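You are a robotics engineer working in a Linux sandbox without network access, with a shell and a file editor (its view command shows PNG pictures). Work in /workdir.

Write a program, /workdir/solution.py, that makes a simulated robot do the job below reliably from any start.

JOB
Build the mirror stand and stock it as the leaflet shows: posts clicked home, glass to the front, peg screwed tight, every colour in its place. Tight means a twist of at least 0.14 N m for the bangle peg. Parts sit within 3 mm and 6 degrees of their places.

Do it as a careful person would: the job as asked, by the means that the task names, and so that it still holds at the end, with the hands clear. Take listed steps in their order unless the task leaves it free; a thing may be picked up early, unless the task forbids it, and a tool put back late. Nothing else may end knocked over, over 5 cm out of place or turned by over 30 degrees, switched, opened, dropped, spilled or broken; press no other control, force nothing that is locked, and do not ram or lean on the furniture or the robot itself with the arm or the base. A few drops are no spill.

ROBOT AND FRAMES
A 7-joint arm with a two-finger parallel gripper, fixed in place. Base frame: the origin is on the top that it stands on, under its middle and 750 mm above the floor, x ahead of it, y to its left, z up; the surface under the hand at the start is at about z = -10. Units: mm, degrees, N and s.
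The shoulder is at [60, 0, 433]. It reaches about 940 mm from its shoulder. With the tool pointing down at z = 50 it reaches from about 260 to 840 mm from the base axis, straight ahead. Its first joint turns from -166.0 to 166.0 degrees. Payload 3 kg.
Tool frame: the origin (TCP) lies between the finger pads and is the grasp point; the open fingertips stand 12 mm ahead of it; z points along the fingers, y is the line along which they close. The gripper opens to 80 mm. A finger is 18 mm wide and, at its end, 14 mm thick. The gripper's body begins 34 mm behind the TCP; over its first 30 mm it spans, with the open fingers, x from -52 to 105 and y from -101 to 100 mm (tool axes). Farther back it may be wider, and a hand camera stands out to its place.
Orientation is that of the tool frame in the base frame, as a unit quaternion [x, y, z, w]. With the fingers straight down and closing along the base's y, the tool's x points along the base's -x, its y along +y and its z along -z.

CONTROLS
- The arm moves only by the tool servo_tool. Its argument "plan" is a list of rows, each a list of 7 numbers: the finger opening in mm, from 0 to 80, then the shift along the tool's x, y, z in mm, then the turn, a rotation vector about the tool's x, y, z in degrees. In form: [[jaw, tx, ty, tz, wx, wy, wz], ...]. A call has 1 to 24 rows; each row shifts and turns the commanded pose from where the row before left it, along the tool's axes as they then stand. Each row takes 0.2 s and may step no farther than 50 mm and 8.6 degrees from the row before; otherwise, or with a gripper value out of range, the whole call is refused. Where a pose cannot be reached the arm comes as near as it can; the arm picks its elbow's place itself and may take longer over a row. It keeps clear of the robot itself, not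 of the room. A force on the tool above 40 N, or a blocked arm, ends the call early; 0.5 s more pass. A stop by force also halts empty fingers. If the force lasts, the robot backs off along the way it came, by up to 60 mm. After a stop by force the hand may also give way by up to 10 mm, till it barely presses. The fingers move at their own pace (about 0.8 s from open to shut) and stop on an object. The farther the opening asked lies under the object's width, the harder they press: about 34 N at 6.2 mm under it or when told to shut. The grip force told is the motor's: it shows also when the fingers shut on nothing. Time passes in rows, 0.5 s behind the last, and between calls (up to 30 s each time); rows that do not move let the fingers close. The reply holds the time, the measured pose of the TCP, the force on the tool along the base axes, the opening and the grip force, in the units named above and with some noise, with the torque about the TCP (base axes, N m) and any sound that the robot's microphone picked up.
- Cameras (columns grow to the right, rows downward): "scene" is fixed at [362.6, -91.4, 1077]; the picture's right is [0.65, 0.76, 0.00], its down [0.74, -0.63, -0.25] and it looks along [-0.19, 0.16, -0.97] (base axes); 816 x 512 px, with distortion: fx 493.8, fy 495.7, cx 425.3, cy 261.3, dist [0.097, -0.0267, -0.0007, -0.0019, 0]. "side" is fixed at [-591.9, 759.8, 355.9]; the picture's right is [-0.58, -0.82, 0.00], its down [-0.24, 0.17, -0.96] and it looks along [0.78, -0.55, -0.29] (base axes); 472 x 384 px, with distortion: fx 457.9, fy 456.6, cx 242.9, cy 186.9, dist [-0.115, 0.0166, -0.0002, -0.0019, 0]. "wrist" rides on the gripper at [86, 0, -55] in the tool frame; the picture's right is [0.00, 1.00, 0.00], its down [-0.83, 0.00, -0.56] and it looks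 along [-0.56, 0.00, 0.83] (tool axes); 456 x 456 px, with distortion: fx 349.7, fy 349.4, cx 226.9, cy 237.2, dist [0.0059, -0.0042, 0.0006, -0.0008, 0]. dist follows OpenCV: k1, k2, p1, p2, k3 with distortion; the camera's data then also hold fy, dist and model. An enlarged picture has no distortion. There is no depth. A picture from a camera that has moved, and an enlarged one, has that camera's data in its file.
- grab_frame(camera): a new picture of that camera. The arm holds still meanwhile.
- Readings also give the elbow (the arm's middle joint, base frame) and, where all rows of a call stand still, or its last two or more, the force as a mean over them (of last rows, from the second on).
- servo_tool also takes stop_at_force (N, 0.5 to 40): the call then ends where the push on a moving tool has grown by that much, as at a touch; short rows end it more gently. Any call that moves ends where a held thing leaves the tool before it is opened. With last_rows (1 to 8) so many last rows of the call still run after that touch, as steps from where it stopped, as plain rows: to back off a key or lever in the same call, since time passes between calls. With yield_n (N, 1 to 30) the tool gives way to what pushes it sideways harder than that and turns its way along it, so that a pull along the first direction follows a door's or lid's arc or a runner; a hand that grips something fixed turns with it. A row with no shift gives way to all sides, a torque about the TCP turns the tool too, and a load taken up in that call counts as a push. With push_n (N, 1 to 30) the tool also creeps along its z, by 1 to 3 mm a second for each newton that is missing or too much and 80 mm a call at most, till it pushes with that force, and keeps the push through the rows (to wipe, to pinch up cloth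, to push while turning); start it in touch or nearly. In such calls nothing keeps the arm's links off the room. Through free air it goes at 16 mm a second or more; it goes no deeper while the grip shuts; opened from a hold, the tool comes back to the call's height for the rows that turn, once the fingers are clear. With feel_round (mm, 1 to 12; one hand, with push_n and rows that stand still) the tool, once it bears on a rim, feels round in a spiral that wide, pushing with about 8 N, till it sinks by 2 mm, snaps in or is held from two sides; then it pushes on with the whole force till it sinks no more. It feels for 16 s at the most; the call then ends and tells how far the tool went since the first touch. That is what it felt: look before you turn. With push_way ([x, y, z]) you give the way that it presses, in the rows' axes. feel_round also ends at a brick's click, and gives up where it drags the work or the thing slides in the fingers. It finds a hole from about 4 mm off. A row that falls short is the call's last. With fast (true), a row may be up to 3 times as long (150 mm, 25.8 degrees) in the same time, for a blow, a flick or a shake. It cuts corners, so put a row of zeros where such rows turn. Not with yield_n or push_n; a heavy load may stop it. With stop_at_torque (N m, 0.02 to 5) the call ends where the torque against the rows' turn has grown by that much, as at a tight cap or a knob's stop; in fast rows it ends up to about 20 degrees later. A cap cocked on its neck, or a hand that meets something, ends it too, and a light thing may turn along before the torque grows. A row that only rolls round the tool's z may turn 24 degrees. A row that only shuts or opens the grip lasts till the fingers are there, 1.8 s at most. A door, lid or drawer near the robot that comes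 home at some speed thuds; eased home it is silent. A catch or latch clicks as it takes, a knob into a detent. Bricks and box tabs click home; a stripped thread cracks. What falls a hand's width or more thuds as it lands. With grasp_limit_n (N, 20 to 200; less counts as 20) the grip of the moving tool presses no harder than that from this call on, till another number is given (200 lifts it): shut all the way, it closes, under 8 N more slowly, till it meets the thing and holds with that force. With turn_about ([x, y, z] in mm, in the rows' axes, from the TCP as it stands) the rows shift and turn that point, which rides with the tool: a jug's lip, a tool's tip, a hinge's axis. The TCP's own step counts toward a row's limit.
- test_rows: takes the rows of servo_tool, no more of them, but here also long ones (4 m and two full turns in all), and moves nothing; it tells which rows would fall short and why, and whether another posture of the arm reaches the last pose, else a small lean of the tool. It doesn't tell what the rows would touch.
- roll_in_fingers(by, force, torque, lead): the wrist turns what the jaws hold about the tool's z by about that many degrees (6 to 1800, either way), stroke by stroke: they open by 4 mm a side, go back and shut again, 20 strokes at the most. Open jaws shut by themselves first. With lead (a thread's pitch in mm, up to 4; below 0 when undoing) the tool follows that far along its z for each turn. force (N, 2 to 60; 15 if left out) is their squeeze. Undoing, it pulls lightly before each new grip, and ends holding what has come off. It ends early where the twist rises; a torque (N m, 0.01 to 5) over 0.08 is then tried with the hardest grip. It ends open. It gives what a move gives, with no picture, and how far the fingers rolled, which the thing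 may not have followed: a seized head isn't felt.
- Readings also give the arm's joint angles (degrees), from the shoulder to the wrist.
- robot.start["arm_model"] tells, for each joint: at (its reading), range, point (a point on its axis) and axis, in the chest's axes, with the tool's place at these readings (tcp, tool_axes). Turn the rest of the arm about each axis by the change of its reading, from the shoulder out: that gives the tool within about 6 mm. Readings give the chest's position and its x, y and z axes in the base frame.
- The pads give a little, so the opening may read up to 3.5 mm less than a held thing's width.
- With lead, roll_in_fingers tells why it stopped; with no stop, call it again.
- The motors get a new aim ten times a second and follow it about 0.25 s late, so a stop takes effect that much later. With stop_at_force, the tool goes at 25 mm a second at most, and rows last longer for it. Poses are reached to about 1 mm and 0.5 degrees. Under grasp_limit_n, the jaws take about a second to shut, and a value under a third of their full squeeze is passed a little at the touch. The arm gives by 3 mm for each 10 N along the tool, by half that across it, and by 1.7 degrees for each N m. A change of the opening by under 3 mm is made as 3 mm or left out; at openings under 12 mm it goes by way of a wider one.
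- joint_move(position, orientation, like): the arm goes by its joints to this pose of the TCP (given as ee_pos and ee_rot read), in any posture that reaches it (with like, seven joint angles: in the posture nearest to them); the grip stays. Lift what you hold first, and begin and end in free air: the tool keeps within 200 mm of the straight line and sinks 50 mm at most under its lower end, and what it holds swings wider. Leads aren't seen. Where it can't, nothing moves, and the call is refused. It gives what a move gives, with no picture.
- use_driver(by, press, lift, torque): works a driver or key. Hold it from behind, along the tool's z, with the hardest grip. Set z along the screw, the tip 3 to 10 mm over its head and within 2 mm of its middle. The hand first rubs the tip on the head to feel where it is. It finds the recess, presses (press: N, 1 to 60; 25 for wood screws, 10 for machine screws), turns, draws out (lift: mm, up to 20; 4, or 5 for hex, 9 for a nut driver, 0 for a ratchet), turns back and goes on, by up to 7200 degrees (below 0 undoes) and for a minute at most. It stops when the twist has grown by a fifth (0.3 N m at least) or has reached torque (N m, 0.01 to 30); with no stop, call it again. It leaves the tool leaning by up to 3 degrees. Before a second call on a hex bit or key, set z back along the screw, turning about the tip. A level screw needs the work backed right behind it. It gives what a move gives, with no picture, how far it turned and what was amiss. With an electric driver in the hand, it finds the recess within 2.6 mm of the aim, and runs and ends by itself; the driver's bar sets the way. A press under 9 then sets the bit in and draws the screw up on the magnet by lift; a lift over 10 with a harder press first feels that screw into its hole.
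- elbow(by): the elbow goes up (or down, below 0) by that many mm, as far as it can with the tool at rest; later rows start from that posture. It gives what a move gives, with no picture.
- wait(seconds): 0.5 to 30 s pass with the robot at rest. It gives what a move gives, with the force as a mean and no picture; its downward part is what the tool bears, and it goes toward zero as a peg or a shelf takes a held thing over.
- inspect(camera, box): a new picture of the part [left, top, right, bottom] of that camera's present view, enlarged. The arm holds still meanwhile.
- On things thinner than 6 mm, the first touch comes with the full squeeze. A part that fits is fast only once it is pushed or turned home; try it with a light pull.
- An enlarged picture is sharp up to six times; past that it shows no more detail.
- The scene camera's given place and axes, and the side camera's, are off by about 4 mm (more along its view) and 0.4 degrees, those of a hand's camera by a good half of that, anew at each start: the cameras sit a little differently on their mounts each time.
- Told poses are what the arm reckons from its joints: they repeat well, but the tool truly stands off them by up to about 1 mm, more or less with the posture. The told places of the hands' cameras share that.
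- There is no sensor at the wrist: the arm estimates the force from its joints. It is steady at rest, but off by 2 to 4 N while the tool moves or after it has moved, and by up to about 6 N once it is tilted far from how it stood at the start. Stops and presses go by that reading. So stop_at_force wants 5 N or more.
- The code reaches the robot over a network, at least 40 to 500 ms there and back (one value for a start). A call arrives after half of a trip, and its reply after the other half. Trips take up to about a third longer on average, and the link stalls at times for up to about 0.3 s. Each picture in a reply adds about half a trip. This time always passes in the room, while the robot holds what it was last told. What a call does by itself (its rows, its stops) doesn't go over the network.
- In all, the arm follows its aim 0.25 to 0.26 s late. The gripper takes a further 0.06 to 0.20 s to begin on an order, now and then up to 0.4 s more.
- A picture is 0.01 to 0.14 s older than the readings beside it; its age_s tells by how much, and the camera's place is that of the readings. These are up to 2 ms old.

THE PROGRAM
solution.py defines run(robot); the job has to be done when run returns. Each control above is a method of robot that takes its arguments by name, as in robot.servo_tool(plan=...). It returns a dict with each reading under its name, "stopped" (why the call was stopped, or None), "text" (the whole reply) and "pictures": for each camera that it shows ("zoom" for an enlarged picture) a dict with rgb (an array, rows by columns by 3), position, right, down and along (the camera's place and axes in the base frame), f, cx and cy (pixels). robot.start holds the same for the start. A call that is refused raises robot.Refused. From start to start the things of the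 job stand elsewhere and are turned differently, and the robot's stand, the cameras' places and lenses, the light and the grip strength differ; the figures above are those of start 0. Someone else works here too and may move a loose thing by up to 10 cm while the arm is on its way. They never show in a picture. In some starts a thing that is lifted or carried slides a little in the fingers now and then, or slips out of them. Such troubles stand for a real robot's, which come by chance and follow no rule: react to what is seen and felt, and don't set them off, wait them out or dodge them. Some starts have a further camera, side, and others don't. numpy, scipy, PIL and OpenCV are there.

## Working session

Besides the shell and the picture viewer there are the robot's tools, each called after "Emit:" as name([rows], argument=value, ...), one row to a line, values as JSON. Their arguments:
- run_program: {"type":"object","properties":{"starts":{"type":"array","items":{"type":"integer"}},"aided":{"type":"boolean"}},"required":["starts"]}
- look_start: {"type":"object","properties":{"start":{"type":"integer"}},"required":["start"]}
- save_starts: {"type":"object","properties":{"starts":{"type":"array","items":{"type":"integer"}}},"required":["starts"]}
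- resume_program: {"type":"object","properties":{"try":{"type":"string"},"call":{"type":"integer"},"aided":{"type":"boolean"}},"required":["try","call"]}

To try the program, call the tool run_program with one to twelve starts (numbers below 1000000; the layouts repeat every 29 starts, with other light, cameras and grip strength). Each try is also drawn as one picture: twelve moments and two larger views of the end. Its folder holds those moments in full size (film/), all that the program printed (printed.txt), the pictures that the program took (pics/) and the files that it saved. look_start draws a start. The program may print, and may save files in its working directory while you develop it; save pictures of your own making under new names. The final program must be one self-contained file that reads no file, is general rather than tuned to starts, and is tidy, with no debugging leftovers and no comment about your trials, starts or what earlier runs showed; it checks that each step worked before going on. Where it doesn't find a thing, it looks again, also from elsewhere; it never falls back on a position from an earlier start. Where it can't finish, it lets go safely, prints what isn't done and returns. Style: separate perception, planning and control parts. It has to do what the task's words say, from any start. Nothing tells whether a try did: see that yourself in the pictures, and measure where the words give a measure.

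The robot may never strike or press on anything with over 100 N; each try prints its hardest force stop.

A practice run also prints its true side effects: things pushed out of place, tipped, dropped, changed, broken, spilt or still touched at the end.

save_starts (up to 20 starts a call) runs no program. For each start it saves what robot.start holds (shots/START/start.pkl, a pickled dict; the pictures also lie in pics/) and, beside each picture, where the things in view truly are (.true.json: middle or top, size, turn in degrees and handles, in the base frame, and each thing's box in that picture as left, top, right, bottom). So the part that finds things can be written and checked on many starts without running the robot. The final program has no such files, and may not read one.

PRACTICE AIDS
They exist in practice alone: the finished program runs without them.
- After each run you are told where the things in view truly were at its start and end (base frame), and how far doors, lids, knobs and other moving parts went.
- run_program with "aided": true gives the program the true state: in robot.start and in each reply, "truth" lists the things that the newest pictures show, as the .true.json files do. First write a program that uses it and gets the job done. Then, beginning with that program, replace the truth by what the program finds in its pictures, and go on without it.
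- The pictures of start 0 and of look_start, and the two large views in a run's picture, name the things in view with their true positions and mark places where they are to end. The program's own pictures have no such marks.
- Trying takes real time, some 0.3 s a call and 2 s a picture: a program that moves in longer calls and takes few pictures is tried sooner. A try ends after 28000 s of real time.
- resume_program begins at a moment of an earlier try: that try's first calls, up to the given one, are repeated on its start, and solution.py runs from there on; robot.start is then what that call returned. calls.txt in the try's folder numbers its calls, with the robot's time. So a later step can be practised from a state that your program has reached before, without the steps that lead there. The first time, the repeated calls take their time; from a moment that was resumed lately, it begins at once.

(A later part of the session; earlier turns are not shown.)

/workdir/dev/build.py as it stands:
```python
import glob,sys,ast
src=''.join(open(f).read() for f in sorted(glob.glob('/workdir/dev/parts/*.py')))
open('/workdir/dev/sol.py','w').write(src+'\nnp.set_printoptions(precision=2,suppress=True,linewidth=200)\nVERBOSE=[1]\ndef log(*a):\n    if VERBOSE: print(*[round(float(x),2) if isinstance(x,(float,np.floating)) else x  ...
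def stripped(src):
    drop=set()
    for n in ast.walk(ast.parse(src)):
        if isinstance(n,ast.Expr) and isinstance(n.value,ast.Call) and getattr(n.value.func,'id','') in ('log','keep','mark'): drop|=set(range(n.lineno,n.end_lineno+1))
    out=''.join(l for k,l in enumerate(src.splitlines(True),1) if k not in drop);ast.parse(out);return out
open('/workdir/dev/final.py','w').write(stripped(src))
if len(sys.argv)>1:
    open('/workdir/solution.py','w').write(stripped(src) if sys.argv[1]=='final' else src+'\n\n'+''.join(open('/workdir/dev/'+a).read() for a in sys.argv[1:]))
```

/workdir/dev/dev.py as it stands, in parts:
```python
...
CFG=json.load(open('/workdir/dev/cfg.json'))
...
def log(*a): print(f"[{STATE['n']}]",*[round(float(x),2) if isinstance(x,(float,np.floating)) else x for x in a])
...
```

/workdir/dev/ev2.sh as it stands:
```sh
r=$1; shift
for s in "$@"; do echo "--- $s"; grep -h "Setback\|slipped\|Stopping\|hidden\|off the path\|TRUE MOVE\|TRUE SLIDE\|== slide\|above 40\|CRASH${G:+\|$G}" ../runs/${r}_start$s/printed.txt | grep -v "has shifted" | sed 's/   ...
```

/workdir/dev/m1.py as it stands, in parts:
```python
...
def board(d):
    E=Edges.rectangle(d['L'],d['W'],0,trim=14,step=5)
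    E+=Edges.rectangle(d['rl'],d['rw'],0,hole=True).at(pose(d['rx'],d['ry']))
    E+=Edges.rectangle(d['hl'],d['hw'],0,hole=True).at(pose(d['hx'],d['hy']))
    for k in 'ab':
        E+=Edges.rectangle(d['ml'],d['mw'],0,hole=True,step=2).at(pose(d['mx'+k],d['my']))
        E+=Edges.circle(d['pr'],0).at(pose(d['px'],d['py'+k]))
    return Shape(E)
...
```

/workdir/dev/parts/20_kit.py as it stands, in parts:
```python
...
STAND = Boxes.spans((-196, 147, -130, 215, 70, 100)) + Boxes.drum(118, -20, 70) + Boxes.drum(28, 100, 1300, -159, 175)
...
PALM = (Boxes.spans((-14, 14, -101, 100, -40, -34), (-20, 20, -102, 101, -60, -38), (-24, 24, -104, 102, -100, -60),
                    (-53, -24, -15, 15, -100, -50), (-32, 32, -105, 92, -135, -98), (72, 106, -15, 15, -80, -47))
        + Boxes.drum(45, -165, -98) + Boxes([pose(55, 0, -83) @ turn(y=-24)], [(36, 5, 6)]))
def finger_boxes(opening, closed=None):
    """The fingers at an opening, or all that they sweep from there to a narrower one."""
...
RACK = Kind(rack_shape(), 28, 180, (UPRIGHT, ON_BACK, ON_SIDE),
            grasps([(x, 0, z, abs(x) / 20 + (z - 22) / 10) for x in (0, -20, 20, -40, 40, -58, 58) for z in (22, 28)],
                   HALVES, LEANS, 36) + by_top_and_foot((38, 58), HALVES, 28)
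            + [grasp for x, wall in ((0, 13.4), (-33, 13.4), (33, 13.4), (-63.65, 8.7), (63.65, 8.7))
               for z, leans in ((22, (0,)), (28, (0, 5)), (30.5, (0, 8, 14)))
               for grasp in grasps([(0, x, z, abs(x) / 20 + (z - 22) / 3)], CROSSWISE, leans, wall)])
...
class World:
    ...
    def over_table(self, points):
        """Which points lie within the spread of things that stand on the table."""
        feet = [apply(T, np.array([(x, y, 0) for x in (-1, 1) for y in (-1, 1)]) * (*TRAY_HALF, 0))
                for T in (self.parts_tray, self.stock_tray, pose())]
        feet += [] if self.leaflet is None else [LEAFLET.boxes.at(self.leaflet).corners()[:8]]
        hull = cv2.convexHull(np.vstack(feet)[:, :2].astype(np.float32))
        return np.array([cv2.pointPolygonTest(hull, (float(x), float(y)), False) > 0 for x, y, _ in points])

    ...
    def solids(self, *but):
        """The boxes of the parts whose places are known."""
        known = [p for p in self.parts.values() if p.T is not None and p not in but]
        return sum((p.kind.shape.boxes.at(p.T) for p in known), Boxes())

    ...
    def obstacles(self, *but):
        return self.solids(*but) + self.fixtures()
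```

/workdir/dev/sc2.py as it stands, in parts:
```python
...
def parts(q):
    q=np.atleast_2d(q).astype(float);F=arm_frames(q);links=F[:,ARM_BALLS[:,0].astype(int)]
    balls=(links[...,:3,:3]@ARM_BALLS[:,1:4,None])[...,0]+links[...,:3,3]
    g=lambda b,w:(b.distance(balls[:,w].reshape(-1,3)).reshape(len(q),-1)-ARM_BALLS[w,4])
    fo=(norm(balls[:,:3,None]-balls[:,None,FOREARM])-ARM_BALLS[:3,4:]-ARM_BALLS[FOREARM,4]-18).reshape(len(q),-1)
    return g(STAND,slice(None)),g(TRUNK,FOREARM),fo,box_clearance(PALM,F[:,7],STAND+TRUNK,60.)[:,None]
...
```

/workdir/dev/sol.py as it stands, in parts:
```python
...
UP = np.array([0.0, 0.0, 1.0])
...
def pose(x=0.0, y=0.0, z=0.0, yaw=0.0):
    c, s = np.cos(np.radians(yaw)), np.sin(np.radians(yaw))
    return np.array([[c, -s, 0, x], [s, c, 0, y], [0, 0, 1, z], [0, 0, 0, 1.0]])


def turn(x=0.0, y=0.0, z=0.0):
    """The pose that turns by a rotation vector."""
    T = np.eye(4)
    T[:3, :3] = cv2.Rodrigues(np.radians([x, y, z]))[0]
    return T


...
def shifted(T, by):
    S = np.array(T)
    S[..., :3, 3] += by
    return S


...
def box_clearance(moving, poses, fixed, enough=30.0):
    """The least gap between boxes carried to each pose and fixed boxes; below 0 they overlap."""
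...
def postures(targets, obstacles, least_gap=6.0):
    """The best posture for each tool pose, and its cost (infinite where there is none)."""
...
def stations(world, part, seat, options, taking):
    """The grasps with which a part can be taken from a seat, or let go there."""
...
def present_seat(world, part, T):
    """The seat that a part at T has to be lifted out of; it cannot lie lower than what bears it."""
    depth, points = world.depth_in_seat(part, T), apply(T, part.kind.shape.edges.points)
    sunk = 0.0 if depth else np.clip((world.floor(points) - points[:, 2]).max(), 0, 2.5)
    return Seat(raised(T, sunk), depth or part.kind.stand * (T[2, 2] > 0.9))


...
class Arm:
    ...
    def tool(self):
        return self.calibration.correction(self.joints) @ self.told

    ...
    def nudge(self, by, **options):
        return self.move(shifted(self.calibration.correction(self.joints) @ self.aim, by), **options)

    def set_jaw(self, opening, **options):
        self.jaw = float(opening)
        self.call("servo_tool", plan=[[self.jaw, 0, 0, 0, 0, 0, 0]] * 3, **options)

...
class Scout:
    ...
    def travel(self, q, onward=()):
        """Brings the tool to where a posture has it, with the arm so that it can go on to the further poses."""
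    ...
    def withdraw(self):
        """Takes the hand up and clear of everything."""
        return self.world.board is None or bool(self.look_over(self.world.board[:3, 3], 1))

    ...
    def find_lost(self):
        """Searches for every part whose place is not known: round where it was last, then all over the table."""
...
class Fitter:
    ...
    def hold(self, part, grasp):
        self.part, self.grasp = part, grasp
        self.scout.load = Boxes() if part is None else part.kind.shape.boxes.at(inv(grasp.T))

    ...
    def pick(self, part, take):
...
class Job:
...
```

```bash
cd /workdir/dev && cat > x7.py <<'EOF'
def _mr(self):
    f,w,arm=self.fitter,self.world,self.arm
    Job.make_room=lambda s:True
    r=np.random.default_rng(CFG.get('seed',0))
    for name,place in CFG['topple']:
        p=w.parts[name]
        for _ in range(3):
            try:
                take=min(stations(w,p,present_seat(w,p,p.T),[g for g in p.kind.grasps if g.width==36],True),key=lambda s:s.cost+s.grasp.lean/3);f.pick(p,take);break
            except Moved: pass
        G=f.grasp.T
        tools=np.array([w.board@pose(*place,yaw=a)@(turn(x=s*CFG.get('roll',62)) if p.kind is RACK else turn(y=s*CFG.get('roll',62)))@pose(*-G[:3,3])@G for a in r.permutation(np.arange(0,360,20)) for s in (-1,1)])
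        q,c=postures(tools,w.obstacles());c[box_clearance(PALM+finger_boxes(80)+self.scout.load,tools,w.obstacles()+STAND)<8]=np.inf
        c+=r.uniform(0,2,len(c));log('cost',c.min())
        self.scout.travel(q[c.argmin()]);arm.set_jaw(80);arm.nudge(-60*arm.tool[:3,2]+20*UP,step=8)
        p.last_place=arm.tool[:3,3];f.hold(None,None);arm.nudge(100*UP)
        self.scout.find_lost();log('found',p.T[:3,2],[t for t in STATE['truth'] if t['name']==name])
    return True
Job.make_room=_mr
STEPS=STEPS[:5]
Job.put_trays_back=lambda s:(s.scout.withdraw(),(_ for _ in ()).throw(KeyboardInterrupt))
EOF
for s in 233 242 244 237; do grep -h "== lipstick rack\|== brush holder" ../runs/060_start$s/printed.txt | head -1 | cut -c1-40; done
echo '{"aided":1,"setbacks":8}' > cfg.json; python3 build.py dev.py
```

```text
[292] == brush holder 0.08 0.08 lean 0.0
[301] == lipstick rack 1.95 2.6 lean 0.0
[332] == lipstick rack 1.72 0.87 lean 0.
[394] == lipstick rack 2.2 2.64 lean 5.0
```

Emit:
run_program(starts=[314,245,246,247,248,249,250,251], aided=true)

```text
start 314: the program ran to its end; ended at 1314 s after 705 calls; force stops 0; side effects: none; picture: runs/062_start314/film.png
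truly, at the start (base frame, mm): mirror middle [374.0, 55.0, 66.0], turned -98.0 degrees; top rail middle [191.0, 82.0, 18.0], turned -98.0 degrees; bangle middle [337.0, -650.0, 12.0], turned 31.0 degrees; lipstick rack middle [170.0, -528.0, 18.0], turned -95.0 degrees; brush holder middle [101.0, -438.0, 20.0], turned 169.0 degrees; red lipstick middle [255.0, -613.0, 40.0], turned 7.0 degrees; pink lipstick middle [296.0, -476.0, 40.0], turned -14.0 degrees; orange lipstick middle [218.0, -476.0, 40.0], turned -168.0 degrees; purple lipstick middle [233.0, -519.0, 40.0], turned -95.0 degrees; teal nail polish middle [226.0, -651.0, 37.0], turned -103.0 degrees; yellow nail polish middle [290.0, -554.0, 37.0], turned -95.0 degrees; black powder brush middle [406.0, -463.0, 21.0], turned -77.0 degrees; white blusher brush middle [355.0, -555.0, 65.0], turned -95.0 degrees; grooved post middle [284.0, 129.0, 78.0], turned -98.0 degrees; grooved post middle [275.0, 70.0, 78.0], turned -98.0 degrees; bangle peg middle [265.0, 0.0, 30.0], turned 82.0 degrees
truly, at the end (base frame, mm): mirror middle [362.0, -256.0, 82.0], turned -95.0 degrees; top rail middle [362.0, -257.0, 151.0], turned 84.0 degrees; bangle middle [270.0, -373.0, 28.0], turned 25.0 degrees; lipstick rack middle [275.0, -216.0, 22.0], turned -95.0 degrees; brush holder middle [298.0, -115.0, 30.0], turned 85.0 degrees; red lipstick middle [280.0, -166.0, 48.0], turned -5.0 degrees; pink lipstick middle [276.0, -199.0, 48.0], turned -96.0 degrees; orange lipstick middle [274.0, -232.0, 48.0], turned 85.0 degrees; purple lipstick middle [270.0, -265.0, 48.0], turned -95.0 degrees; teal nail polish middle [254.0, -308.0, 41.0], turned -142.0 degrees; yellow nail polish middle [301.0, -312.0, 41.0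], turned -100.0 degrees; black powder brush middle [318.0, -117.0, 73.0], turned 10.0 degrees; white blusher brush middle [278.0, -113.0, 73.0], turned 57.0 degrees; grooved post middle [370.0, -168.0, 82.0], turned 85.0 degrees; grooved post middle [353.0, -344.0, 82.0], turned -96.0 degrees; bangle peg middle [270.0, -373.0, 46.0], turned -163.0 degrees
                                                                                                                                                                                                                                                                                                                                                                                                                                                                                                                                                                                                                                                                                                                                                                                                                                                                                                                                                                                                                                                                                                                                                                                                                                                                                                                                                                                                                                                                                                                                                                                                                                                                                                                                                                                                                                                                                                                                                                                                                                                                                                                         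                                                                                                                                                                                                                                                                                                                                                                                                                                                          
open: [] 1251 s

start 245: the program ran to its end; ended at 1457 s after 829 calls; force stops 1, the hardest at 40 N; side effects: none; picture: runs/062_start245/film.png
truly, at the start (base frame, mm): mirror middle [366.0, 102.0, 66.0], turned -85.0 degrees; top rail middle [182.0, 87.0, 18.0], turned -85.0 degrees; bangle middle [350.0, -603.0, 12.0], turned -91.0 degrees; lipstick rack middle [35.0, -411.0, 12.0], turned 51.0 degrees; brush holder middle [61.0, -608.0, 21.0], turned -145.0 degrees; red lipstick middle [236.0, -535.0, 40.0], turned -91.0 degrees; pink lipstick middle [239.0, -445.0, 40.0], turned -91.0 degrees; orange lipstick middle [262.0, -594.0, 40.0], turned 54.0 degrees; purple lipstick middle [238.0, -490.0, 40.0], turned -91.0 degrees; teal nail polish middle [298.0, -462.0, 37.0], turned -91.0 degrees; yellow nail polish middle [297.0, -522.0, 37.0], turned -91.0 degrees; black powder brush middle [363.0, -464.0, 66.0], turned -91.0 degrees; white blusher brush middle [362.0, -519.0, 66.0], turned -91.0 degrees; grooved post middle [262.0, 154.0, 78.0], turned -85.0 degrees; grooved post middle [267.0, 94.0, 78.0], turned -85.0 degrees; bangle peg middle [272.0, 24.0, 30.0], turned 95.0 degrees
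truly, at the end (base frame, mm): mirror middle [354.0, -223.0, 82.0], turned -92.0 degrees; top rail middle [354.0, -223.0, 151.0], turned 88.0 degrees; bangle middle [271.0, -345.0, 28.0], turned -148.0 degrees; lipstick rack middle [266.0, -189.0, 22.0], turned 89.0 degrees; brush holder middle [282.0, -86.0, 31.0], turned 88.0 degrees; red lipstick middle [267.0, -139.0, 48.0], turned -1.0 degrees; pink lipstick middle [266.0, -172.0, 48.0], turned -92.0 degrees; orange lipstick middle [265.0, -206.0, 48.0], turned -1.0 degrees; purple lipstick middle [264.0, -239.0, 48.0], turned -91.0 degrees; teal nail polish middle [251.0, -282.0, 41.0], turned -21.0 degrees; yellow nail polish middle [298.0, -283.0, 41.0], turned -138.0 degrees; black powder brush middle [303.0, -87.0, 74.0], turned 122.0 degrees; white blusher brush middle [262.0, -86.0, 74.0], turned 74.0 degrees; grooved post middle [352.0, -311.0, 82.0], turned -92.0 degrees; grooved post middle [357.0, -135.0, 82.0], turned -92.0 degrees; bangle peg middle [271.0, -345.0, 46.0], turned 64.0 degrees
                                                                                                                                                                                                                                                                                                                                                                                                                                                                                                                                                                                                                                                                                                                                                                                                                                                                                                                                                                                                                                                                                                                                                                                                                                                                                                                                                                       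                                                                                                                                                                                                                                                                                                                                                                                                                                                                                                                                                                                                                                                                                                                                                                                                                                                                                                                                                                                                                                                                                                                                                                                                            
open: [] 1356 s

start 246: the program ran to its end; ended at 1868 s after 920 calls; force stops 0; side effects: none; picture: runs/062_start246/film.png
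truly, at the start (base frame, mm): mirror middle [419.0, -49.0, 60.0], turned -87.0 degrees; top rail middle [234.0, -57.0, 12.0], turned -87.0 degrees; bangle middle [437.0, -794.0, 6.0], turned -93.0 degrees; lipstick rack middle [265.0, -689.0, 12.0], turned -93.0 degrees; brush holder middle [156.0, -668.0, 14.0], turned 111.0 degrees; red lipstick middle [367.0, -806.0, 34.0], turned 10.0 degrees; pink lipstick middle [331.0, -633.0, 34.0], turned -93.0 degrees; orange lipstick middle [345.0, -750.0, 34.0], turned 21.0 degrees; purple lipstick middle [328.0, -678.0, 34.0], turned -93.0 degrees; teal nail polish middle [390.0, -651.0, 31.0], turned -93.0 degrees; yellow nail polish middle [316.0, -809.0, 31.0], turned -53.0 degrees; black powder brush middle [437.0, -644.0, 59.0], turned 128.0 degrees; white blusher brush middle [451.0, -710.0, 59.0], turned -93.0 degrees; grooved post middle [316.0, 6.0, 72.0], turned -87.0 degrees; grooved post middle [319.0, -54.0, 72.0], turned -87.0 degrees; bangle peg middle [322.0, -124.0, 24.0], turned 93.0 degrees
truly, at the end (base frame, mm): mirror middle [412.0, -400.0, 76.0], turned -88.0 degrees; top rail middle [413.0, -401.0, 145.0], turned 92.0 degrees; bangle middle [337.0, -529.0, 22.0], turned 74.0 degrees; lipstick rack middle [322.0, -372.0, 16.0], turned -89.0 degrees; brush holder middle [332.0, -269.0, 24.0], turned -88.0 degrees; red lipstick middle [321.0, -322.0, 42.0], turned 91.0 degrees; pink lipstick middle [322.0, -355.0, 42.0], turned -89.0 degrees; orange lipstick middle [323.0, -388.0, 42.0], turned 92.0 degrees; purple lipstick middle [324.0, -421.0, 42.0], turned -89.0 degrees; teal nail polish middle [312.0, -466.0, 35.0], turned -90.0 degrees; yellow nail polish middle [360.0, -464.0,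 35.0], turned 38.0 degrees; black powder brush middle [352.0, -268.0, 67.0], turned 13.0 degrees; white blusher brush middle [312.0, -270.0, 67.0], turned -107.0 degrees; grooved post middle [416.0, -489.0, 76.0], turned -88.0 degrees; grooved post middle [411.0, -313.0, 76.0], turned -88.0 degrees; bangle peg middle [337.0, -528.0, 40.0], turned 68.0 degrees
                                                                                                                                                                                                                                                                                                                                                                                                                                                                                                                                                                                                                                                                                                                                                                                                                                                                                                                                                                                                                                                                                                                                                                                                                                                                                                                                                                                                                                                                                                                                                                                                                                                                                                                                                                                                                                                                                                                                                                                                                                                                                                                     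                                                                                                                                                                                                                                                                                                                                                                                                                                                              
open: [] 2173 s

start 247: the program ran to its end; ended at 1313 s after 769 calls; force stops 0; side effects: none; picture: runs/062_start247/film.png
truly, at the start (base frame, mm): mirror middle [381.0, 216.0, 68.0], turned -94.0 degrees; top rail middle [196.0, 230.0, 20.0], turned -94.0 degrees; bangle middle [320.0, -523.0, 14.0], turned -43.0 degrees; lipstick rack middle [51.0, -303.0, 14.0], turned 70.0 degrees; brush holder middle [210.0, -520.0, 28.0], turned -91.0 degrees; red lipstick middle [236.0, -442.0, 42.0], turned 98.0 degrees; pink lipstick middle [231.0, -344.0, 42.0], turned -126.0 degrees; orange lipstick middle [414.0, -571.0, 36.0], turned -163.0 degrees; purple lipstick middle [273.0, -361.0, 42.0], turned -57.0 degrees; teal nail polish middle [313.0, -368.0, 39.0], turned -92.0 degrees; yellow nail polish middle [312.0, -428.0, 39.0], turned -91.0 degrees; black powder brush middle [374.0, -338.0, 17.0], turned -37.0 degrees; white blusher brush middle [377.0, -424.0, 67.0], turned -91.0 degrees; grooved post middle [285.0, 284.0, 80.0], turned -94.0 degrees; grooved post middle [281.0, 224.0, 80.0], turned -94.0 degrees; bangle peg middle [276.0, 154.0, 32.0], turned 86.0 degrees
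truly, at the end (base frame, mm): mirror middle [393.0, -136.0, 84.0], turned -99.0 degrees; top rail middle [393.0, -137.0, 153.0], turned 81.0 degrees; bangle middle [294.0, -246.0, 30.0], turned 113.0 degrees; lipstick rack middle [309.0, -91.0, 24.0], turned 81.0 degrees; brush holder middle [338.0, 9.0, 32.0], turned 81.0 degrees; red lipstick middle [317.0, -42.0, 50.0], turned 81.0 degrees; pink lipstick middle [311.0, -75.0, 50.0], turned -99.0 degrees; orange lipstick middle [306.0, -107.0, 50.0], turned -99.0 degrees; purple lipstick middle [301.0, -140.0, 50.0], turned -9.0 degrees; teal nail polish middle [281.0, -181.0, 43.0], turned -27.0 degrees; yellow nail polish middle [329.0, -189.0, 43.0], turned -127.0 degrees; black powder brush middle [358.0, 5.0, 75.0], turned -20.0 degrees; white blusher brush middle [318.0, 12.0, 75.0], turned 32.0 degrees; grooved post middle [379.0, -223.0, 84.0], turned -99.0 degrees; grooved post middle [407.0, -50.0, 84.0], turned -99.0 degrees; bangle peg middle [294.0, -247.0, 48.0], turned 39.0 degrees
                                                                                                                                                                                                                                                                                                                                                                                                                                                                                                                                                                                                                                                                                                                                                                                                                                                                                                                                                                                                                                                                                                                                                                                                                                                                                                                                                                                 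                                                                                                                                                                                                                                                                                                                                                                                                                                                                                                                                                                                                                                                                                                                                                                                                                                                                                                                                                                                                                                                                                                                                                                                                  
open: [] 1257 s

start 248: the program ran to its end; ended at 1138 s after 697 calls; force stops 0; side effects: none; picture: runs/062_start248/film.png
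truly, at the start (base frame, mm): mirror middle [344.0, 345.0, 66.0], turned -90.0 degrees; top rail middle [159.0, 343.0, 18.0], turned -90.0 degrees; bangle middle [400.0, -374.0, 12.0], turned -87.0 degrees; lipstick rack middle [218.0, -289.0, 18.0], turned -87.0 degrees; brush holder middle [247.0, -398.0, 26.0], turned -87.0 degrees; red lipstick middle [296.0, -353.0, 40.0], turned -98.0 degrees; pink lipstick middle [279.0, -318.0, 40.0], turned 174.0 degrees; orange lipstick middle [334.0, -358.0, 40.0], turned -87.0 degrees; purple lipstick middle [390.0, -447.0, 34.0], turned 113.0 degrees; teal nail polish middle [338.0, -238.0, 37.0], turned -87.0 degrees; yellow nail polish middle [292.0, -224.0, 37.0], turned -75.0 degrees; black powder brush middle [403.0, -234.0, 65.0], turned -87.0 degrees; white blusher brush middle [406.0, -289.0, 65.0], turned -87.0 degrees; grooved post middle [244.0, 404.0, 78.0], turned -90.0 degrees; grooved post middle [244.0, 344.0, 78.0], turned -90.0 degrees; bangle peg middle [245.0, 274.0, 30.0], turned 90.0 degrees
truly, at the end (base frame, mm): mirror middle [398.0, 0.0, 82.0], turned -94.0 degrees; top rail middle [397.0, 0.0, 151.0], turned 86.0 degrees; bangle middle [308.0, -119.0, 28.0], turned -136.0 degrees; lipstick rack middle [311.0, 39.0, 22.0], turned 85.0 degrees; brush holder middle [331.0, 141.0, 30.0], turned -94.0 degrees; red lipstick middle [314.0, 89.0, 48.0], turned -95.0 degrees; pink lipstick middle [312.0, 55.0, 48.0], turned 85.0 degrees; orange lipstick middle [309.0, 23.0, 48.0], turned -94.0 degrees; purple lipstick middle [307.0, -10.0, 48.0], turned 85.0 degrees; teal nail polish middle [291.0, -53.0, 41.0], turned -29.0 degrees; yellow nail polish middle [338.0, -57.0, 41.0], turned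 -99.0 degrees; black powder brush middle [352.0, 140.0, 73.0], turned -81.0 degrees; white blusher brush middle [312.0, 142.0, 73.0], turned -94.0 degrees; grooved post middle [404.0, 88.0, 82.0], turned -94.0 degrees; grooved post middle [391.0, -87.0, 82.0], turned -95.0 degrees; bangle peg middle [308.0, -118.0, 46.0], turned 99.0 degrees
                                                                                                                                                                                                                                                                                                                                                                                                                                                                                                                                                                                                                                                                                                                                                                                                                                                                                                                                                                                                                                                                                                                                                                                                                                                                                                                                                                                                                                                                                                                                                                                                                                                                                                                                                                                                                                                                                                                                                                                                                                                                                                                                       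                                                                                                                                                                                                                                                                                                                                                                                                                                            
open: [] 1094 s

start 249: the program ran to its end; ended at 1459 s after 850 calls; force stops 0; side effects: none; picture: runs/062_start249/film.png
truly, at the start (base frame, mm): mirror middle [401.0, 366.0, 64.0], turned -84.0 degrees; top rail middle [217.0, 346.0, 16.0], turned -84.0 degrees; bangle middle [319.0, -371.0, 10.0], turned -98.0 degrees; lipstick rack middle [157.0, -252.0, 16.0], turned -98.0 degrees; brush holder middle [49.0, -237.0, 18.0], turned -40.0 degrees; red lipstick middle [214.0, -290.0, 38.0], turned -98.0 degrees; pink lipstick middle [323.0, -226.0, 38.0], turned 97.0 degrees; orange lipstick middle [195.0, -380.0, 38.0], turned 70.0 degrees; purple lipstick middle [200.0, -234.0, 38.0], turned -95.0 degrees; teal nail polish middle [256.0, -324.0, 35.0], turned -107.0 degrees; yellow nail polish middle [235.0, -390.0, 35.0], turned 170.0 degrees; black powder brush middle [480.0, -406.0, 7.0], turned 175.0 degrees; white blusher brush middle [341.0, -288.0, 63.0], turned -98.0 degrees; grooved post middle [295.0, 415.0, 76.0], turned -84.0 degrees; grooved post middle [301.0, 355.0, 76.0], turned -84.0 degrees; bangle peg middle [309.0, 286.0, 28.0], turned 96.0 degrees
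truly, at the end (base frame, mm): mirror middle [389.0, -6.0, 80.0], turned -97.0 degrees; top rail middle [389.0, -6.0, 149.0], turned 83.0 degrees; bangle middle [294.0, -120.0, 26.0], turned -165.0 degrees; lipstick rack middle [303.0, 37.0, 20.0], turned 83.0 degrees; brush holder middle [329.0, 137.0, 28.0], turned 83.0 degrees; red lipstick middle [309.0, 86.0, 46.0], turned -7.0 degrees; pink lipstick middle [305.0, 53.0, 46.0], turned 173.0 degrees; orange lipstick middle [301.0, 20.0, 46.0], turned 84.0 degrees; purple lipstick middle [297.0, -12.0, 46.0], turned 173.0 degrees; teal nail polish middle [279.0, -55.0, 39.0], turned -161.0 degrees; yellow nail polish middle [327.0, -61.0, 39.0], turned 104.0 degrees; black powder brush middle [349.0, 135.0, 71.0], turned 49.0 degrees; white blusher brush middle [309.0, 140.0, 71.0], turned -68.0 degrees; grooved post middle [378.0, -94.0, 80.0], turned -97.0 degrees; grooved post middle [400.0, 81.0, 80.0], turned -97.0 degrees; bangle peg middle [294.0, -120.0, 44.0], turned 132.0 degrees
                                                                                                                                                                                                                                                                                                                                                                                                                                                                                                                                                                                                                                                                                                                                                                                                                                                                                                                                                                                                                                                                                                                                                                                                                                                                                                                                                                                        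                                                                                                                                                                                                                                                                                                                                                                                                                                                                                                                                                                                                                                                                                                                                                                                                                                                                                                                                                                                                                                                                                                                                                                                           
open: [] 1364 s

start 250: the program ran to its end; ended at 1184 s after 754 calls; force stops 0; side effects: none; picture: runs/062_start250/film.png
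truly, at the start (base frame, mm): mirror middle [844.0, -319.0, 63.0], turned -172.0 degrees; top rail middle [817.0, -136.0, 15.0], turned -172.0 degrees; bangle middle [138.0, -351.0, 9.0], turned -177.0 degrees; lipstick rack middle [293.0, -6.0, 9.0], turned -11.0 degrees; brush holder middle [114.0, -197.0, 24.0], turned -177.0 degrees; red lipstick middle [117.0, -294.0, 37.0], turned 10.0 degrees; pink lipstick middle [262.0, -217.0, 37.0], turned -128.0 degrees; orange lipstick middle [154.0, -285.0, 37.0], turned -177.0 degrees; purple lipstick middle [208.0, -246.0, 37.0], turned 73.0 degrees; teal nail polish middle [292.0, -260.0, 34.0], turned -157.0 degrees; yellow nail polish middle [214.0, -292.0, 34.0], turned -177.0 degrees; black powder brush middle [249.0, -439.0, 6.0], turned 69.0 degrees; white blusher brush middle [223.0, -356.0, 63.0], turned -177.0 degrees; grooved post middle [889.0, -211.0, 75.0], turned -172.0 degrees; grooved post middle [829.0, -220.0, 75.0], turned -172.0 degrees; bangle peg middle [760.0, -230.0, 27.0], turned 8.0 degrees
truly, at the end (base frame, mm): mirror middle [516.0, -325.0, 79.0], turned -177.0 degrees; top rail middle [517.0, -325.0, 148.0], turned -177.0 degrees; bangle middle [387.0, -252.0, 25.0], turned 111.0 degrees; lipstick rack middle [544.0, -233.0, 19.0], turned 3.0 degrees; brush holder middle [648.0, -242.0, 28.0], turned -177.0 degrees; red lipstick middle [594.0, -231.0, 45.0], turned 93.0 degrees; pink lipstick middle [560.0, -233.0, 45.0], turned -178.0 degrees; orange lipstick middle [528.0, -234.0, 45.0], turned -176.0 degrees; purple lipstick middle [494.0, -236.0, 45.0], turned -177.0 degrees; teal nail polish middle [449.0, -226.0, 38.0], turned 26.0 degrees; yellow nail polish middle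 [451.0, -274.0, 38.0], turned -131.0 degrees; black powder brush middle [649.0, -261.0, 71.0], turned 29.0 degrees; white blusher brush middle [647.0, -221.0, 71.0], turned -12.0 degrees; grooved post middle [604.0, -321.0, 79.0], turned -177.0 degrees; grooved post middle [428.0, -330.0, 79.0], turned -177.0 degrees; bangle peg middle [387.0, -252.0, 43.0], turned -149.0 degrees
                                                                                                                                                                                                                                                                                                                                                                                                                                                                                                                                                                                                                                                                                                                                                                                                                                                                                                                                                                                                                                                                                                                                                                                                                                                                                                                                                                                                                                                                                                                                                                                                                                                                                                                                                                                                                                                                                                                                                                                                                                                                                                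                                                                                                                                                                                                                                                                                                                                                                                                                                                                                   
open: [] 1119 s

start 251: the program ran to its end; ended at 1208 s after 726 calls; force stops 0; side effects: none; picture: runs/062_start251/film.png
truly, at the start (base frame, mm): mirror middle [54.0, 506.0, 61.0], turned -50.0 degrees; top rail middle [-87.0, 387.0, 13.0], turned -50.0 degrees; bangle middle [536.0, -12.0, 7.0], turned -118.0 degrees; lipstick rack middle [220.0, -148.0, 7.0], turned 141.0 degrees; brush holder middle [438.0, -153.0, 22.0], turned -46.0 degrees; red lipstick middle [437.0, -86.0, 35.0], turned -151.0 degrees; pink lipstick middle [425.0, 38.0, 35.0], turned -108.0 degrees; orange lipstick middle [494.0, -80.0, 35.0], turned -168.0 degrees; purple lipstick middle [380.0, -35.0, 35.0], turned -46.0 degrees; teal nail polish middle [392.0, 8.0, 32.0], turned -57.0 degrees; yellow nail polish middle [426.0, -24.0, 32.0], turned 54.0 degrees; black powder brush middle [454.0, 119.0, 10.0], turned -77.0 degrees; white blusher brush middle [487.0, 34.0, 61.0], turned -46.0 degrees; grooved post middle [-61.0, 487.0, 73.0], turned -50.0 degrees; grooved post middle [-22.0, 442.0, 73.0], turned -50.0 degrees; bangle peg middle [23.0, 388.0, 25.0], turned 130.0 degrees
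truly, at the end (base frame, mm): mirror middle [293.0, 260.0, 77.0], turned -46.0 degrees; top rail middle [293.0, 260.0, 146.0], turned 134.0 degrees; bangle middle [325.0, 114.0, 23.0], turned -179.0 degrees; lipstick rack middle [207.0, 220.0, 17.0], turned 134.0 degrees; brush holder middle [145.0, 302.0, 26.0], turned 134.0 degrees; red lipstick middle [172.0, 255.0, 43.0], turned -136.0 degrees; pink lipstick middle [195.0, 232.0, 43.0], turned 134.0 degrees; orange lipstick middle [218.0, 208.0, 43.0], turned 134.0 degrees; purple lipstick middle [241.0, 184.0, 43.0], turned -136.0 degrees; teal nail polish middle [263.0, 144.0, 36.0], turned -149.0 degrees; yellow nail polish middle [298.0, 177.0, 36.0], turned 10.0 degrees; black powder brush middle [159.0, 316.0, 69.0], turned 78.0 degrees; white blusher brush middle [130.0, 289.0, 69.0], turned 74.0 degrees; grooved post middle [232.0, 323.0, 77.0], turned -46.0 degrees; grooved post middle [355.0, 197.0, 77.0], turned -46.0 degrees; bangle peg middle [324.0, 114.0, 41.0], turned 86.0 degrees
                                                                                                                                                                                                                                                                                                                                                                                                                                                                                                                                                                                                                                                                                                                                                                                                                                                                                                                                                                                                                                                                                                                                                                                                                                                                                                                                                                               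                                                                                                                                                                                                                                                                                                                                                                                                                                                                                                                                                                                                                                                                                                                                                                                                                                                                                                                                                                                                                                                                                                                                                                                                    
open: [] 1178 s
```

```bash
cd /workdir/dev && N=14 bash ev2.sh 062 314 245 246 247 248 249 250 251 | grep -v "off the path"; grep -h "==" ../runs/062_start314/printed.txt | cut -c1-70 | sed -n 5,10p; echo '{"aided":1,"setbacks":5,"script":"x7.py","resume":["060_start233",292],"topple":[["brush holder",[-90,-150,70]],["lipstick rack",[90,-170,70]]]}' > cfg.json; python3 build.py dev.py
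```

```text
--- 314
[165] == slide [280.84 68.41 4.21] [65. 0. 0.]
[176] TRUE MOVE top rail [191, 82, 18] [226, 82, 19] 0 tcp [318.9, 129.3, 24.4]
[176] TRUE MOVE bangle peg [265, 0, 30] [300, 0, 30] 0 tcp [318.9, 129.3, 24.4]
[177] TRUE MOVE top rail [226, 82, 19] [257, 82, 20] 1 tcp [349.6, 129.4, 25.4]
[177] TRUE MOVE bangle peg [300, 0, 30] [330, 0, 31] 1 tcp [349.6, 129.4, 25.4]
Setback: the arm was stopped on its way
The lipstick rack has slipped out of the hand.
[528] TRUE SLIDE yellow nail polish [2.28 0.29 1.67]
--- 245
The first post has slipped out of the hand.
Setback: the hand is empty
[206] == slide [271.79 94.36 4.02] [-11.29 64.01 0. ]
[217] TRUE MOVE top rail [182, 87, 18] [177, 124, 18] 0 tcp [256.6, 190.4, 23.3]
[217] TRUE MOVE bangle peg [272, 24, 30] [267, 61, 30] 0 tcp [256.6, 190.4, 23.3]
[218] TRUE MOVE top rail [177, 124, 18] [173, 151, 19] 0 tcp [252.6, 217.1, 24.2]
[218] TRUE MOVE bangle peg [267, 61, 30] [263, 88, 30] 0 tcp [252.6, 217.1, 24.2]
[363] TRUE SLIDE lipstick rack [0.56 0.34 4.5 ]
[419] TRUE SLIDE red lipstick [-8. 0.17 57.05]
Setback: the arm was stopped on its way
The red lipstick has slipped out of the hand.
Setback: the arm was stopped on its way
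The bangle has slipped out of the hand.
--- 246
[595] == slide [ 360.15 -724.58 -1.9 ] [-105. 0. 0.]
[610] TRUE MOVE bangle [436, -794, 6] [408, -794, 9] 1 tcp [425.1, -654.5, 29.8]
[611] TRUE MOVE bangle [408, -794, 9] [371, -796, 10] 1 tcp [388.7, -656.4, 32.4]
[612] TRUE MOVE bangle [371, -796, 10] [350, -794, 6] 0 tcp [368.1, -654.3, 26.2]
[613] TRUE MOVE bangle [350, -794, 6] [332, -794, 6] 0 tcp [350, -654.3, 26.6]
Setback: the black powder brush does not go into its place
--- 247
--- 248
[258] TRUE SLIDE bangle peg [ 1.33 -0.93 -2.71]
[371] TRUE SLIDE brush holder [-0.17 -0.77 6.4 ]
[439] TRUE SLIDE pink lipstick [ 1.77 -0.17 2.4 ]
--- 249
The mirror has slipped out of the hand.
Setback: the hand is empty
[236] TRUE SLIDE top rail [ 1.56 -0.74 2.88]
[356] TRUE SLIDE lipstick rack [-1.22 -0.46 5.12]
[360] TRUE SLIDE lipstick rack [ 0.79 -1.12 4.07]
The orange lipstick has slipped out of the hand.
Setback: the hand is empty
[788] TRUE SLIDE black powder brush [1.23 2.15 0.91]
--- 250
The first post has slipped out of the hand.
Setback: the hand is empty
[197] TRUE SLIDE bangle peg [-43.22 17.13 72.3 ]
Setback: the arm was stopped on its way
The bangle peg has slipped out of the hand.
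[235] TRUE SLIDE bangle peg [ 17.92 -25.8 54.63]
Setback: the arm was stopped on its way
The bangle peg has slipped out of the hand.
[292] TRUE SLIDE bangle peg [ 2.73 -0.75 0.2 ]
--- 251
[607] == slide [435.95 -42.77 -0.67] [ 10.5 -18.19 0. ]
[618] TRUE MOVE black powder brush [454, 121, 11] [464, 99, 11] 92 tcp [497.8, 15.4, 26.4]
[190] == top rail 1.17 0.06 lean 0.0 [-25.   0.   9.] h 0.0 [ 73.21  4
[219] == bangle peg 0.77 1.11 lean 0.0 [ 0.  0. 33.] h 0.0 [ 42.77  39
[294] == lipstick rack 1.5 0.24 lean 0.0 [ 0.  0. 25.] h 0.0 [-78.27  
[335] == lipstick rack 0.84 0.24 lean 0.0 [ 0.  0. 25.] h 0.0 [-69.8  
[361] == brush holder 0.66 1.58 lean 0.0 [ 0.  0. 39.] h 6.0 [-84.51  
[387] == red lipstick 0.07 0.72 lean 0.0 [ 0.  0. 53.] h 0.0 [-72.53  
```

Emit:
resume_program(try="060_start233", call=292, aided=true)

```text
start 233: the program ran to its end; ended at 711 s after 144 calls; force stops 0; side effects: none; picture: runs/063_start233/film.png
truly, at the start (base frame, mm): mirror middle [41.0, 478.0, 62.0], turned -59.0 degrees; top rail middle [-117.0, 382.0, 14.0], turned -59.0 degrees; bangle middle [573.0, -45.0, 8.0], turned -115.0 degrees; lipstick rack middle [362.0, -98.0, 14.0], turned -48.0 degrees; brush holder middle [347.0, -201.0, 17.0], turned -54.0 degrees; red lipstick middle [446.0, -74.0, 36.0], turned 57.0 degrees; pink lipstick middle [368.0, -12.0, 36.0], turned -48.0 degrees; orange lipstick middle [462.0, -141.0, 36.0], turned 15.0 degrees; purple lipstick middle [435.0, 36.0, 36.0], turned 133.0 degrees; teal nail polish middle [419.0, -9.0, 33.0], turned -51.0 degrees; yellow nail polish middle [462.0, -27.0, 33.0], turned -48.0 degrees; black powder brush middle [515.0, -122.0, 13.0], turned -120.0 degrees; white blusher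 brush middle [507.0, 20.0, 62.0], turned -48.0 degrees; grooved post middle [-76.0, 478.0, 75.0], turned -59.0 degrees; grooved post middle [-45.0, 426.0, 75.0], turned -59.0 degrees; bangle peg middle [-8.0, 367.0, 26.0], turned 121.0 degrees
truly, at the end (base frame, mm): mirror middle [291.0, 266.0, 78.0], turned -47.0 degrees; top rail middle [292.0, 266.0, 148.0], turned 133.0 degrees; bangle middle [574.0, -43.0, 8.0], turned -115.0 degrees; lipstick rack middle [204.0, 229.0, 18.0], turned -47.0 degrees; brush holder middle [144.0, 313.0, 27.0], turned 133.0 degrees; red lipstick middle [448.0, -72.0, 36.0], turned 57.0 degrees; pink lipstick middle [369.0, -10.0, 36.0], turned -48.0 degrees; orange lipstick middle [464.0, -139.0, 36.0], turned 15.0 degrees; purple lipstick middle [437.0, 38.0, 36.0], turned 133.0 degrees; teal nail polish middle [421.0, -8.0, 33.0], turned -51.0 degrees; yellow nail polish middle [464.0, -25.0, 33.0], turned -48.0 degrees; black powder brush middle [517.0, -120.0, 13.0], turned -120.0 degrees; white blusher brush middle [509.0, 22.0, 62.0], turned -48.0 degrees; grooved post middle [232.0, 331.0, 79.0], turned -48.0 degrees; grooved post middle [351.0, 201.0, 79.0], turned -48.0 degrees; bangle peg middle [318.0, 120.0, 43.0], turned -178.0 degrees
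                                                                                                                                                                                                                                                                                                                                                                                                                                                                                                                                                                                                                                                                                                                                                                                                                                                                                                                                                                                                                                                                                                                                                                                                                                                                                                                                                                                                                                                                                                                                                                                                                                                                                                                                                                                                                                                                                                                                                                                                                                                                                                                                                                                                                                                                                                                                                                                                                                                                                                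                                  
open: ['red lipstick', 'pink lipstick', 'orange lipstick'] 547 s
```

```bash
cd /workdir/dev && grep -h "found\|==\|spot\|Setback\|cost\|check\|held\|placed" ../runs/063_start233/printed.txt | sed 's/  */ /g' | cut -c1-230
```

```text
[296] check brush holder 0.82 0.5 [ 0.5 -0.7 0.35] [ 0.13 -0.15 0.11]
[305] held 0.78 [ 0.38 -0.05 -0.37] [ 0.1 -0.87 0.03]
[305] cost inf
Setback: SVD did not converge
[310] held 0.79 [ 0.06 -0.06 0.08] [0.08 0.23 0.01]
[325] check brush holder 0.79 0.54 [ 0.39 -0.58 -0.52] [ 0.03 -0.07 -0.25]
[329] check brush holder 0.81 0.56 [-0.5 -0.23 -0.02] [-0.02 -0.01 -0.05]
[338] held 0.79 [-0.09 -0.05 0.06] [ 0.12 -0.08 -0.01]
[338] cost inf
Setback: SVD did not converge
[343] held 0.76 [ 0.17 -0.04 -0.32] [ 0.14 -1.06 0.1 ]
[351] check brush holder 0.82 0.57 [ 0.58 -0.16 -0.12] [0.02 0.01 0.08]
[363] == brush holder 3.73 0.21 lean 7.0 [ 0. 0.37 30.98] h 0.0 [-50.41 40.81 8.56 153.46 -5.68 -15.39 -73.74] [ 66.21 35.49 5.77 155.31 0. -4.51 -151.4 ]
[367] check brush holder 0.8 0.49 [ 0.37 0.51 -0.2 ] [ 0.03 -0.05 0.11]
[376] held 0.72 [ 0.44 -0.09 -0.52] [ 0.07 -0.86 -0.02]
[381] held 0.8 [0.18 0.01 0.29] [-0.05 0.53 -0. ]
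[385] held 0.81 [-0.07 -0.01 0.15] [0. 0.14 0.05]
[394] check brush holder 0.81 0.43 [ 0.35 0.91 -0.43] [-0.42 0.08 -0.53]
[394] placed brush holder True 1.22 0.68
[394] == lipstick rack 2.26 4.22 lean 0.0 [-63.65 0. 25. ] h 9.0 [-22.71 39.37 0. 149.57 0. -8.93 -64.51] [ 90.11 40.18 -22.98 151.42 121.79 17.24 -93.64]
[399] check lipstick rack 0.87 0.35 [2.22 1.1 0.02] [ 0.18 -0.12 0.1 ]
[412] held 0.83 [ 0.12 -0.03 -0. ] [ 0.21 0.15 -0.23]
[424] held 0.87 [ 0.17 -0.06 -0.02] [ 0.15 0.37 -0.13]
[432] check lipstick rack 0.87 0.23 [0.34 0.32 0.45] [ 0.6 -1.49 -0.51]
[432] placed lipstick rack True 0.48 1.69
```

```bash
cd /workdir/dev && python3 - <<'EOF'
s=open('x7.py').read()
s=s.replace("for name,place in CFG['topple']","for name in CFG['topple']").replace("for s in (-1,1)])","for s in (-1,1) for place in [(x,y,z) for x in range(-240,241,60) for y in (-135,-170,-220) for z in (82,)]])")
s=s.replace("c+=r.uniform(0,2,len(c));","c[box_clearance(self.scout.load,shifted(tools,-55*UP),w.solids()+STAND,40)<35]=np.inf;c[~w.over_table(tools[:,:3,3])]=np.inf;c+=r.uniform(0,4,len(c));")
s=s.replace("    Job.make_room=lambda s:True\n","    if STATE.get('once'): raise KeyboardInterrupt\n    STATE['once']=1\n").replace("<8]","<4]")
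open('x7.py','w').write(s)
EOF
for s in 246 250 247 248; do grep -h "== lipstick rack\|== brush holder" ../runs/062_start$s/printed.txt | head -1 | cut -c1-40; done
n=$(grep -h "== lipstick rack\|== brush holder" ../runs/062_start246/printed.txt | head -1 | sed 's/\[\([0-9]*\).*/\1/')
echo '{"aided":1,"setbacks":5,"script":"x7.py","resume":["062_start246",'$n'],"roll":62,"topple":["brush holder","lipstick rack"]}' > cfg.json; python3 build.py dev.py; cat cfg.json
```

```text
[269] == lipstick rack 1.52 0.06 lean 0.
[331] == lipstick rack 1.2 0.06 lean 0.0
[326] == lipstick rack 0.65 0.78 lean 0.
[308] == lipstick rack 0.56 0.87 lean 0.
{"aided":1,"setbacks":5,"script":"x7.py","resume":["062_start246",269],"roll":62,"topple":["brush holder","lipstick rack"]}
```

Emit:
resume_program(try="062_start246", call=269, aided=true)

```text
start 246: the program ran to its end; ended at 1019 s after 243 calls; force stops 0; side effects: none; picture: runs/064_start246/film.png
truly, at the start (base frame, mm): mirror middle [419.0, -49.0, 60.0], turned -87.0 degrees; top rail middle [234.0, -57.0, 12.0], turned -87.0 degrees; bangle middle [437.0, -794.0, 6.0], turned -93.0 degrees; lipstick rack middle [265.0, -689.0, 12.0], turned -93.0 degrees; brush holder middle [156.0, -668.0, 14.0], turned 111.0 degrees; red lipstick middle [367.0, -806.0, 34.0], turned 10.0 degrees; pink lipstick middle [331.0, -633.0, 34.0], turned -93.0 degrees; orange lipstick middle [345.0, -750.0, 34.0], turned 21.0 degrees; purple lipstick middle [328.0, -678.0, 34.0], turned -93.0 degrees; teal nail polish middle [390.0, -651.0, 31.0], turned -93.0 degrees; yellow nail polish middle [316.0, -809.0, 31.0], turned -53.0 degrees; black powder brush middle [437.0, -644.0, 59.0], turned 128.0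 degrees; white blusher brush middle [451.0, -710.0, 59.0], turned -93.0 degrees; grooved post middle [316.0, 6.0, 72.0], turned -87.0 degrees; grooved post middle [319.0, -54.0, 72.0], turned -87.0 degrees; bangle peg middle [322.0, -124.0, 24.0], turned 93.0 degrees
truly, at the end (base frame, mm): mirror middle [413.0, -400.0, 76.0], turned -88.0 degrees; top rail middle [413.0, -401.0, 145.0], turned 92.0 degrees; bangle middle [437.0, -794.0, 6.0], turned -93.0 degrees; lipstick rack middle [322.0, -372.0, 16.0], turned 92.0 degrees; brush holder middle [333.0, -268.0, 24.0], turned -89.0 degrees; red lipstick middle [367.0, -806.0, 34.0], turned 10.0 degrees; pink lipstick middle [331.0, -633.0, 34.0], turned -93.0 degrees; orange lipstick middle [345.0, -750.0, 34.0], turned 21.0 degrees; purple lipstick middle [328.0, -678.0, 34.0], turned -93.0 degrees; teal nail polish middle [390.0, -651.0, 31.0], turned -93.0 degrees; yellow nail polish middle [316.0, -809.0, 31.0], turned -53.0 degrees; black powder brush middle [437.0, -644.0, 59.0], turned 128.0 degrees; white blusher brush middle [451.0, -710.0, 59.0], turned -93.0 degrees; grooved post middle [416.0, -489.0, 76.0], turned -88.0 degrees; grooved post middle [411.0, -313.0, 76.0], turned -88.0 degrees; bangle peg middle [337.0, -528.0, 40.0], turned 68.0 degrees
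                                                                                                                                                                                                                                                                                                                                                                                                                                                                                                                                                                                                                                                                                                                                                                                                                                                                                                                                                                                                                                                                                                                                                                                                                                                                                                                                                                                                                                                                                                                                                                                                                                                                                                                                                                                                                                                                                                                                                                                                                                                                                                                                                                                                                                                                                                                                                                                                                                                                                                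                                  
open: ['red lipstick', 'pink lipstick', 'orange lipstick'] 869 s
```

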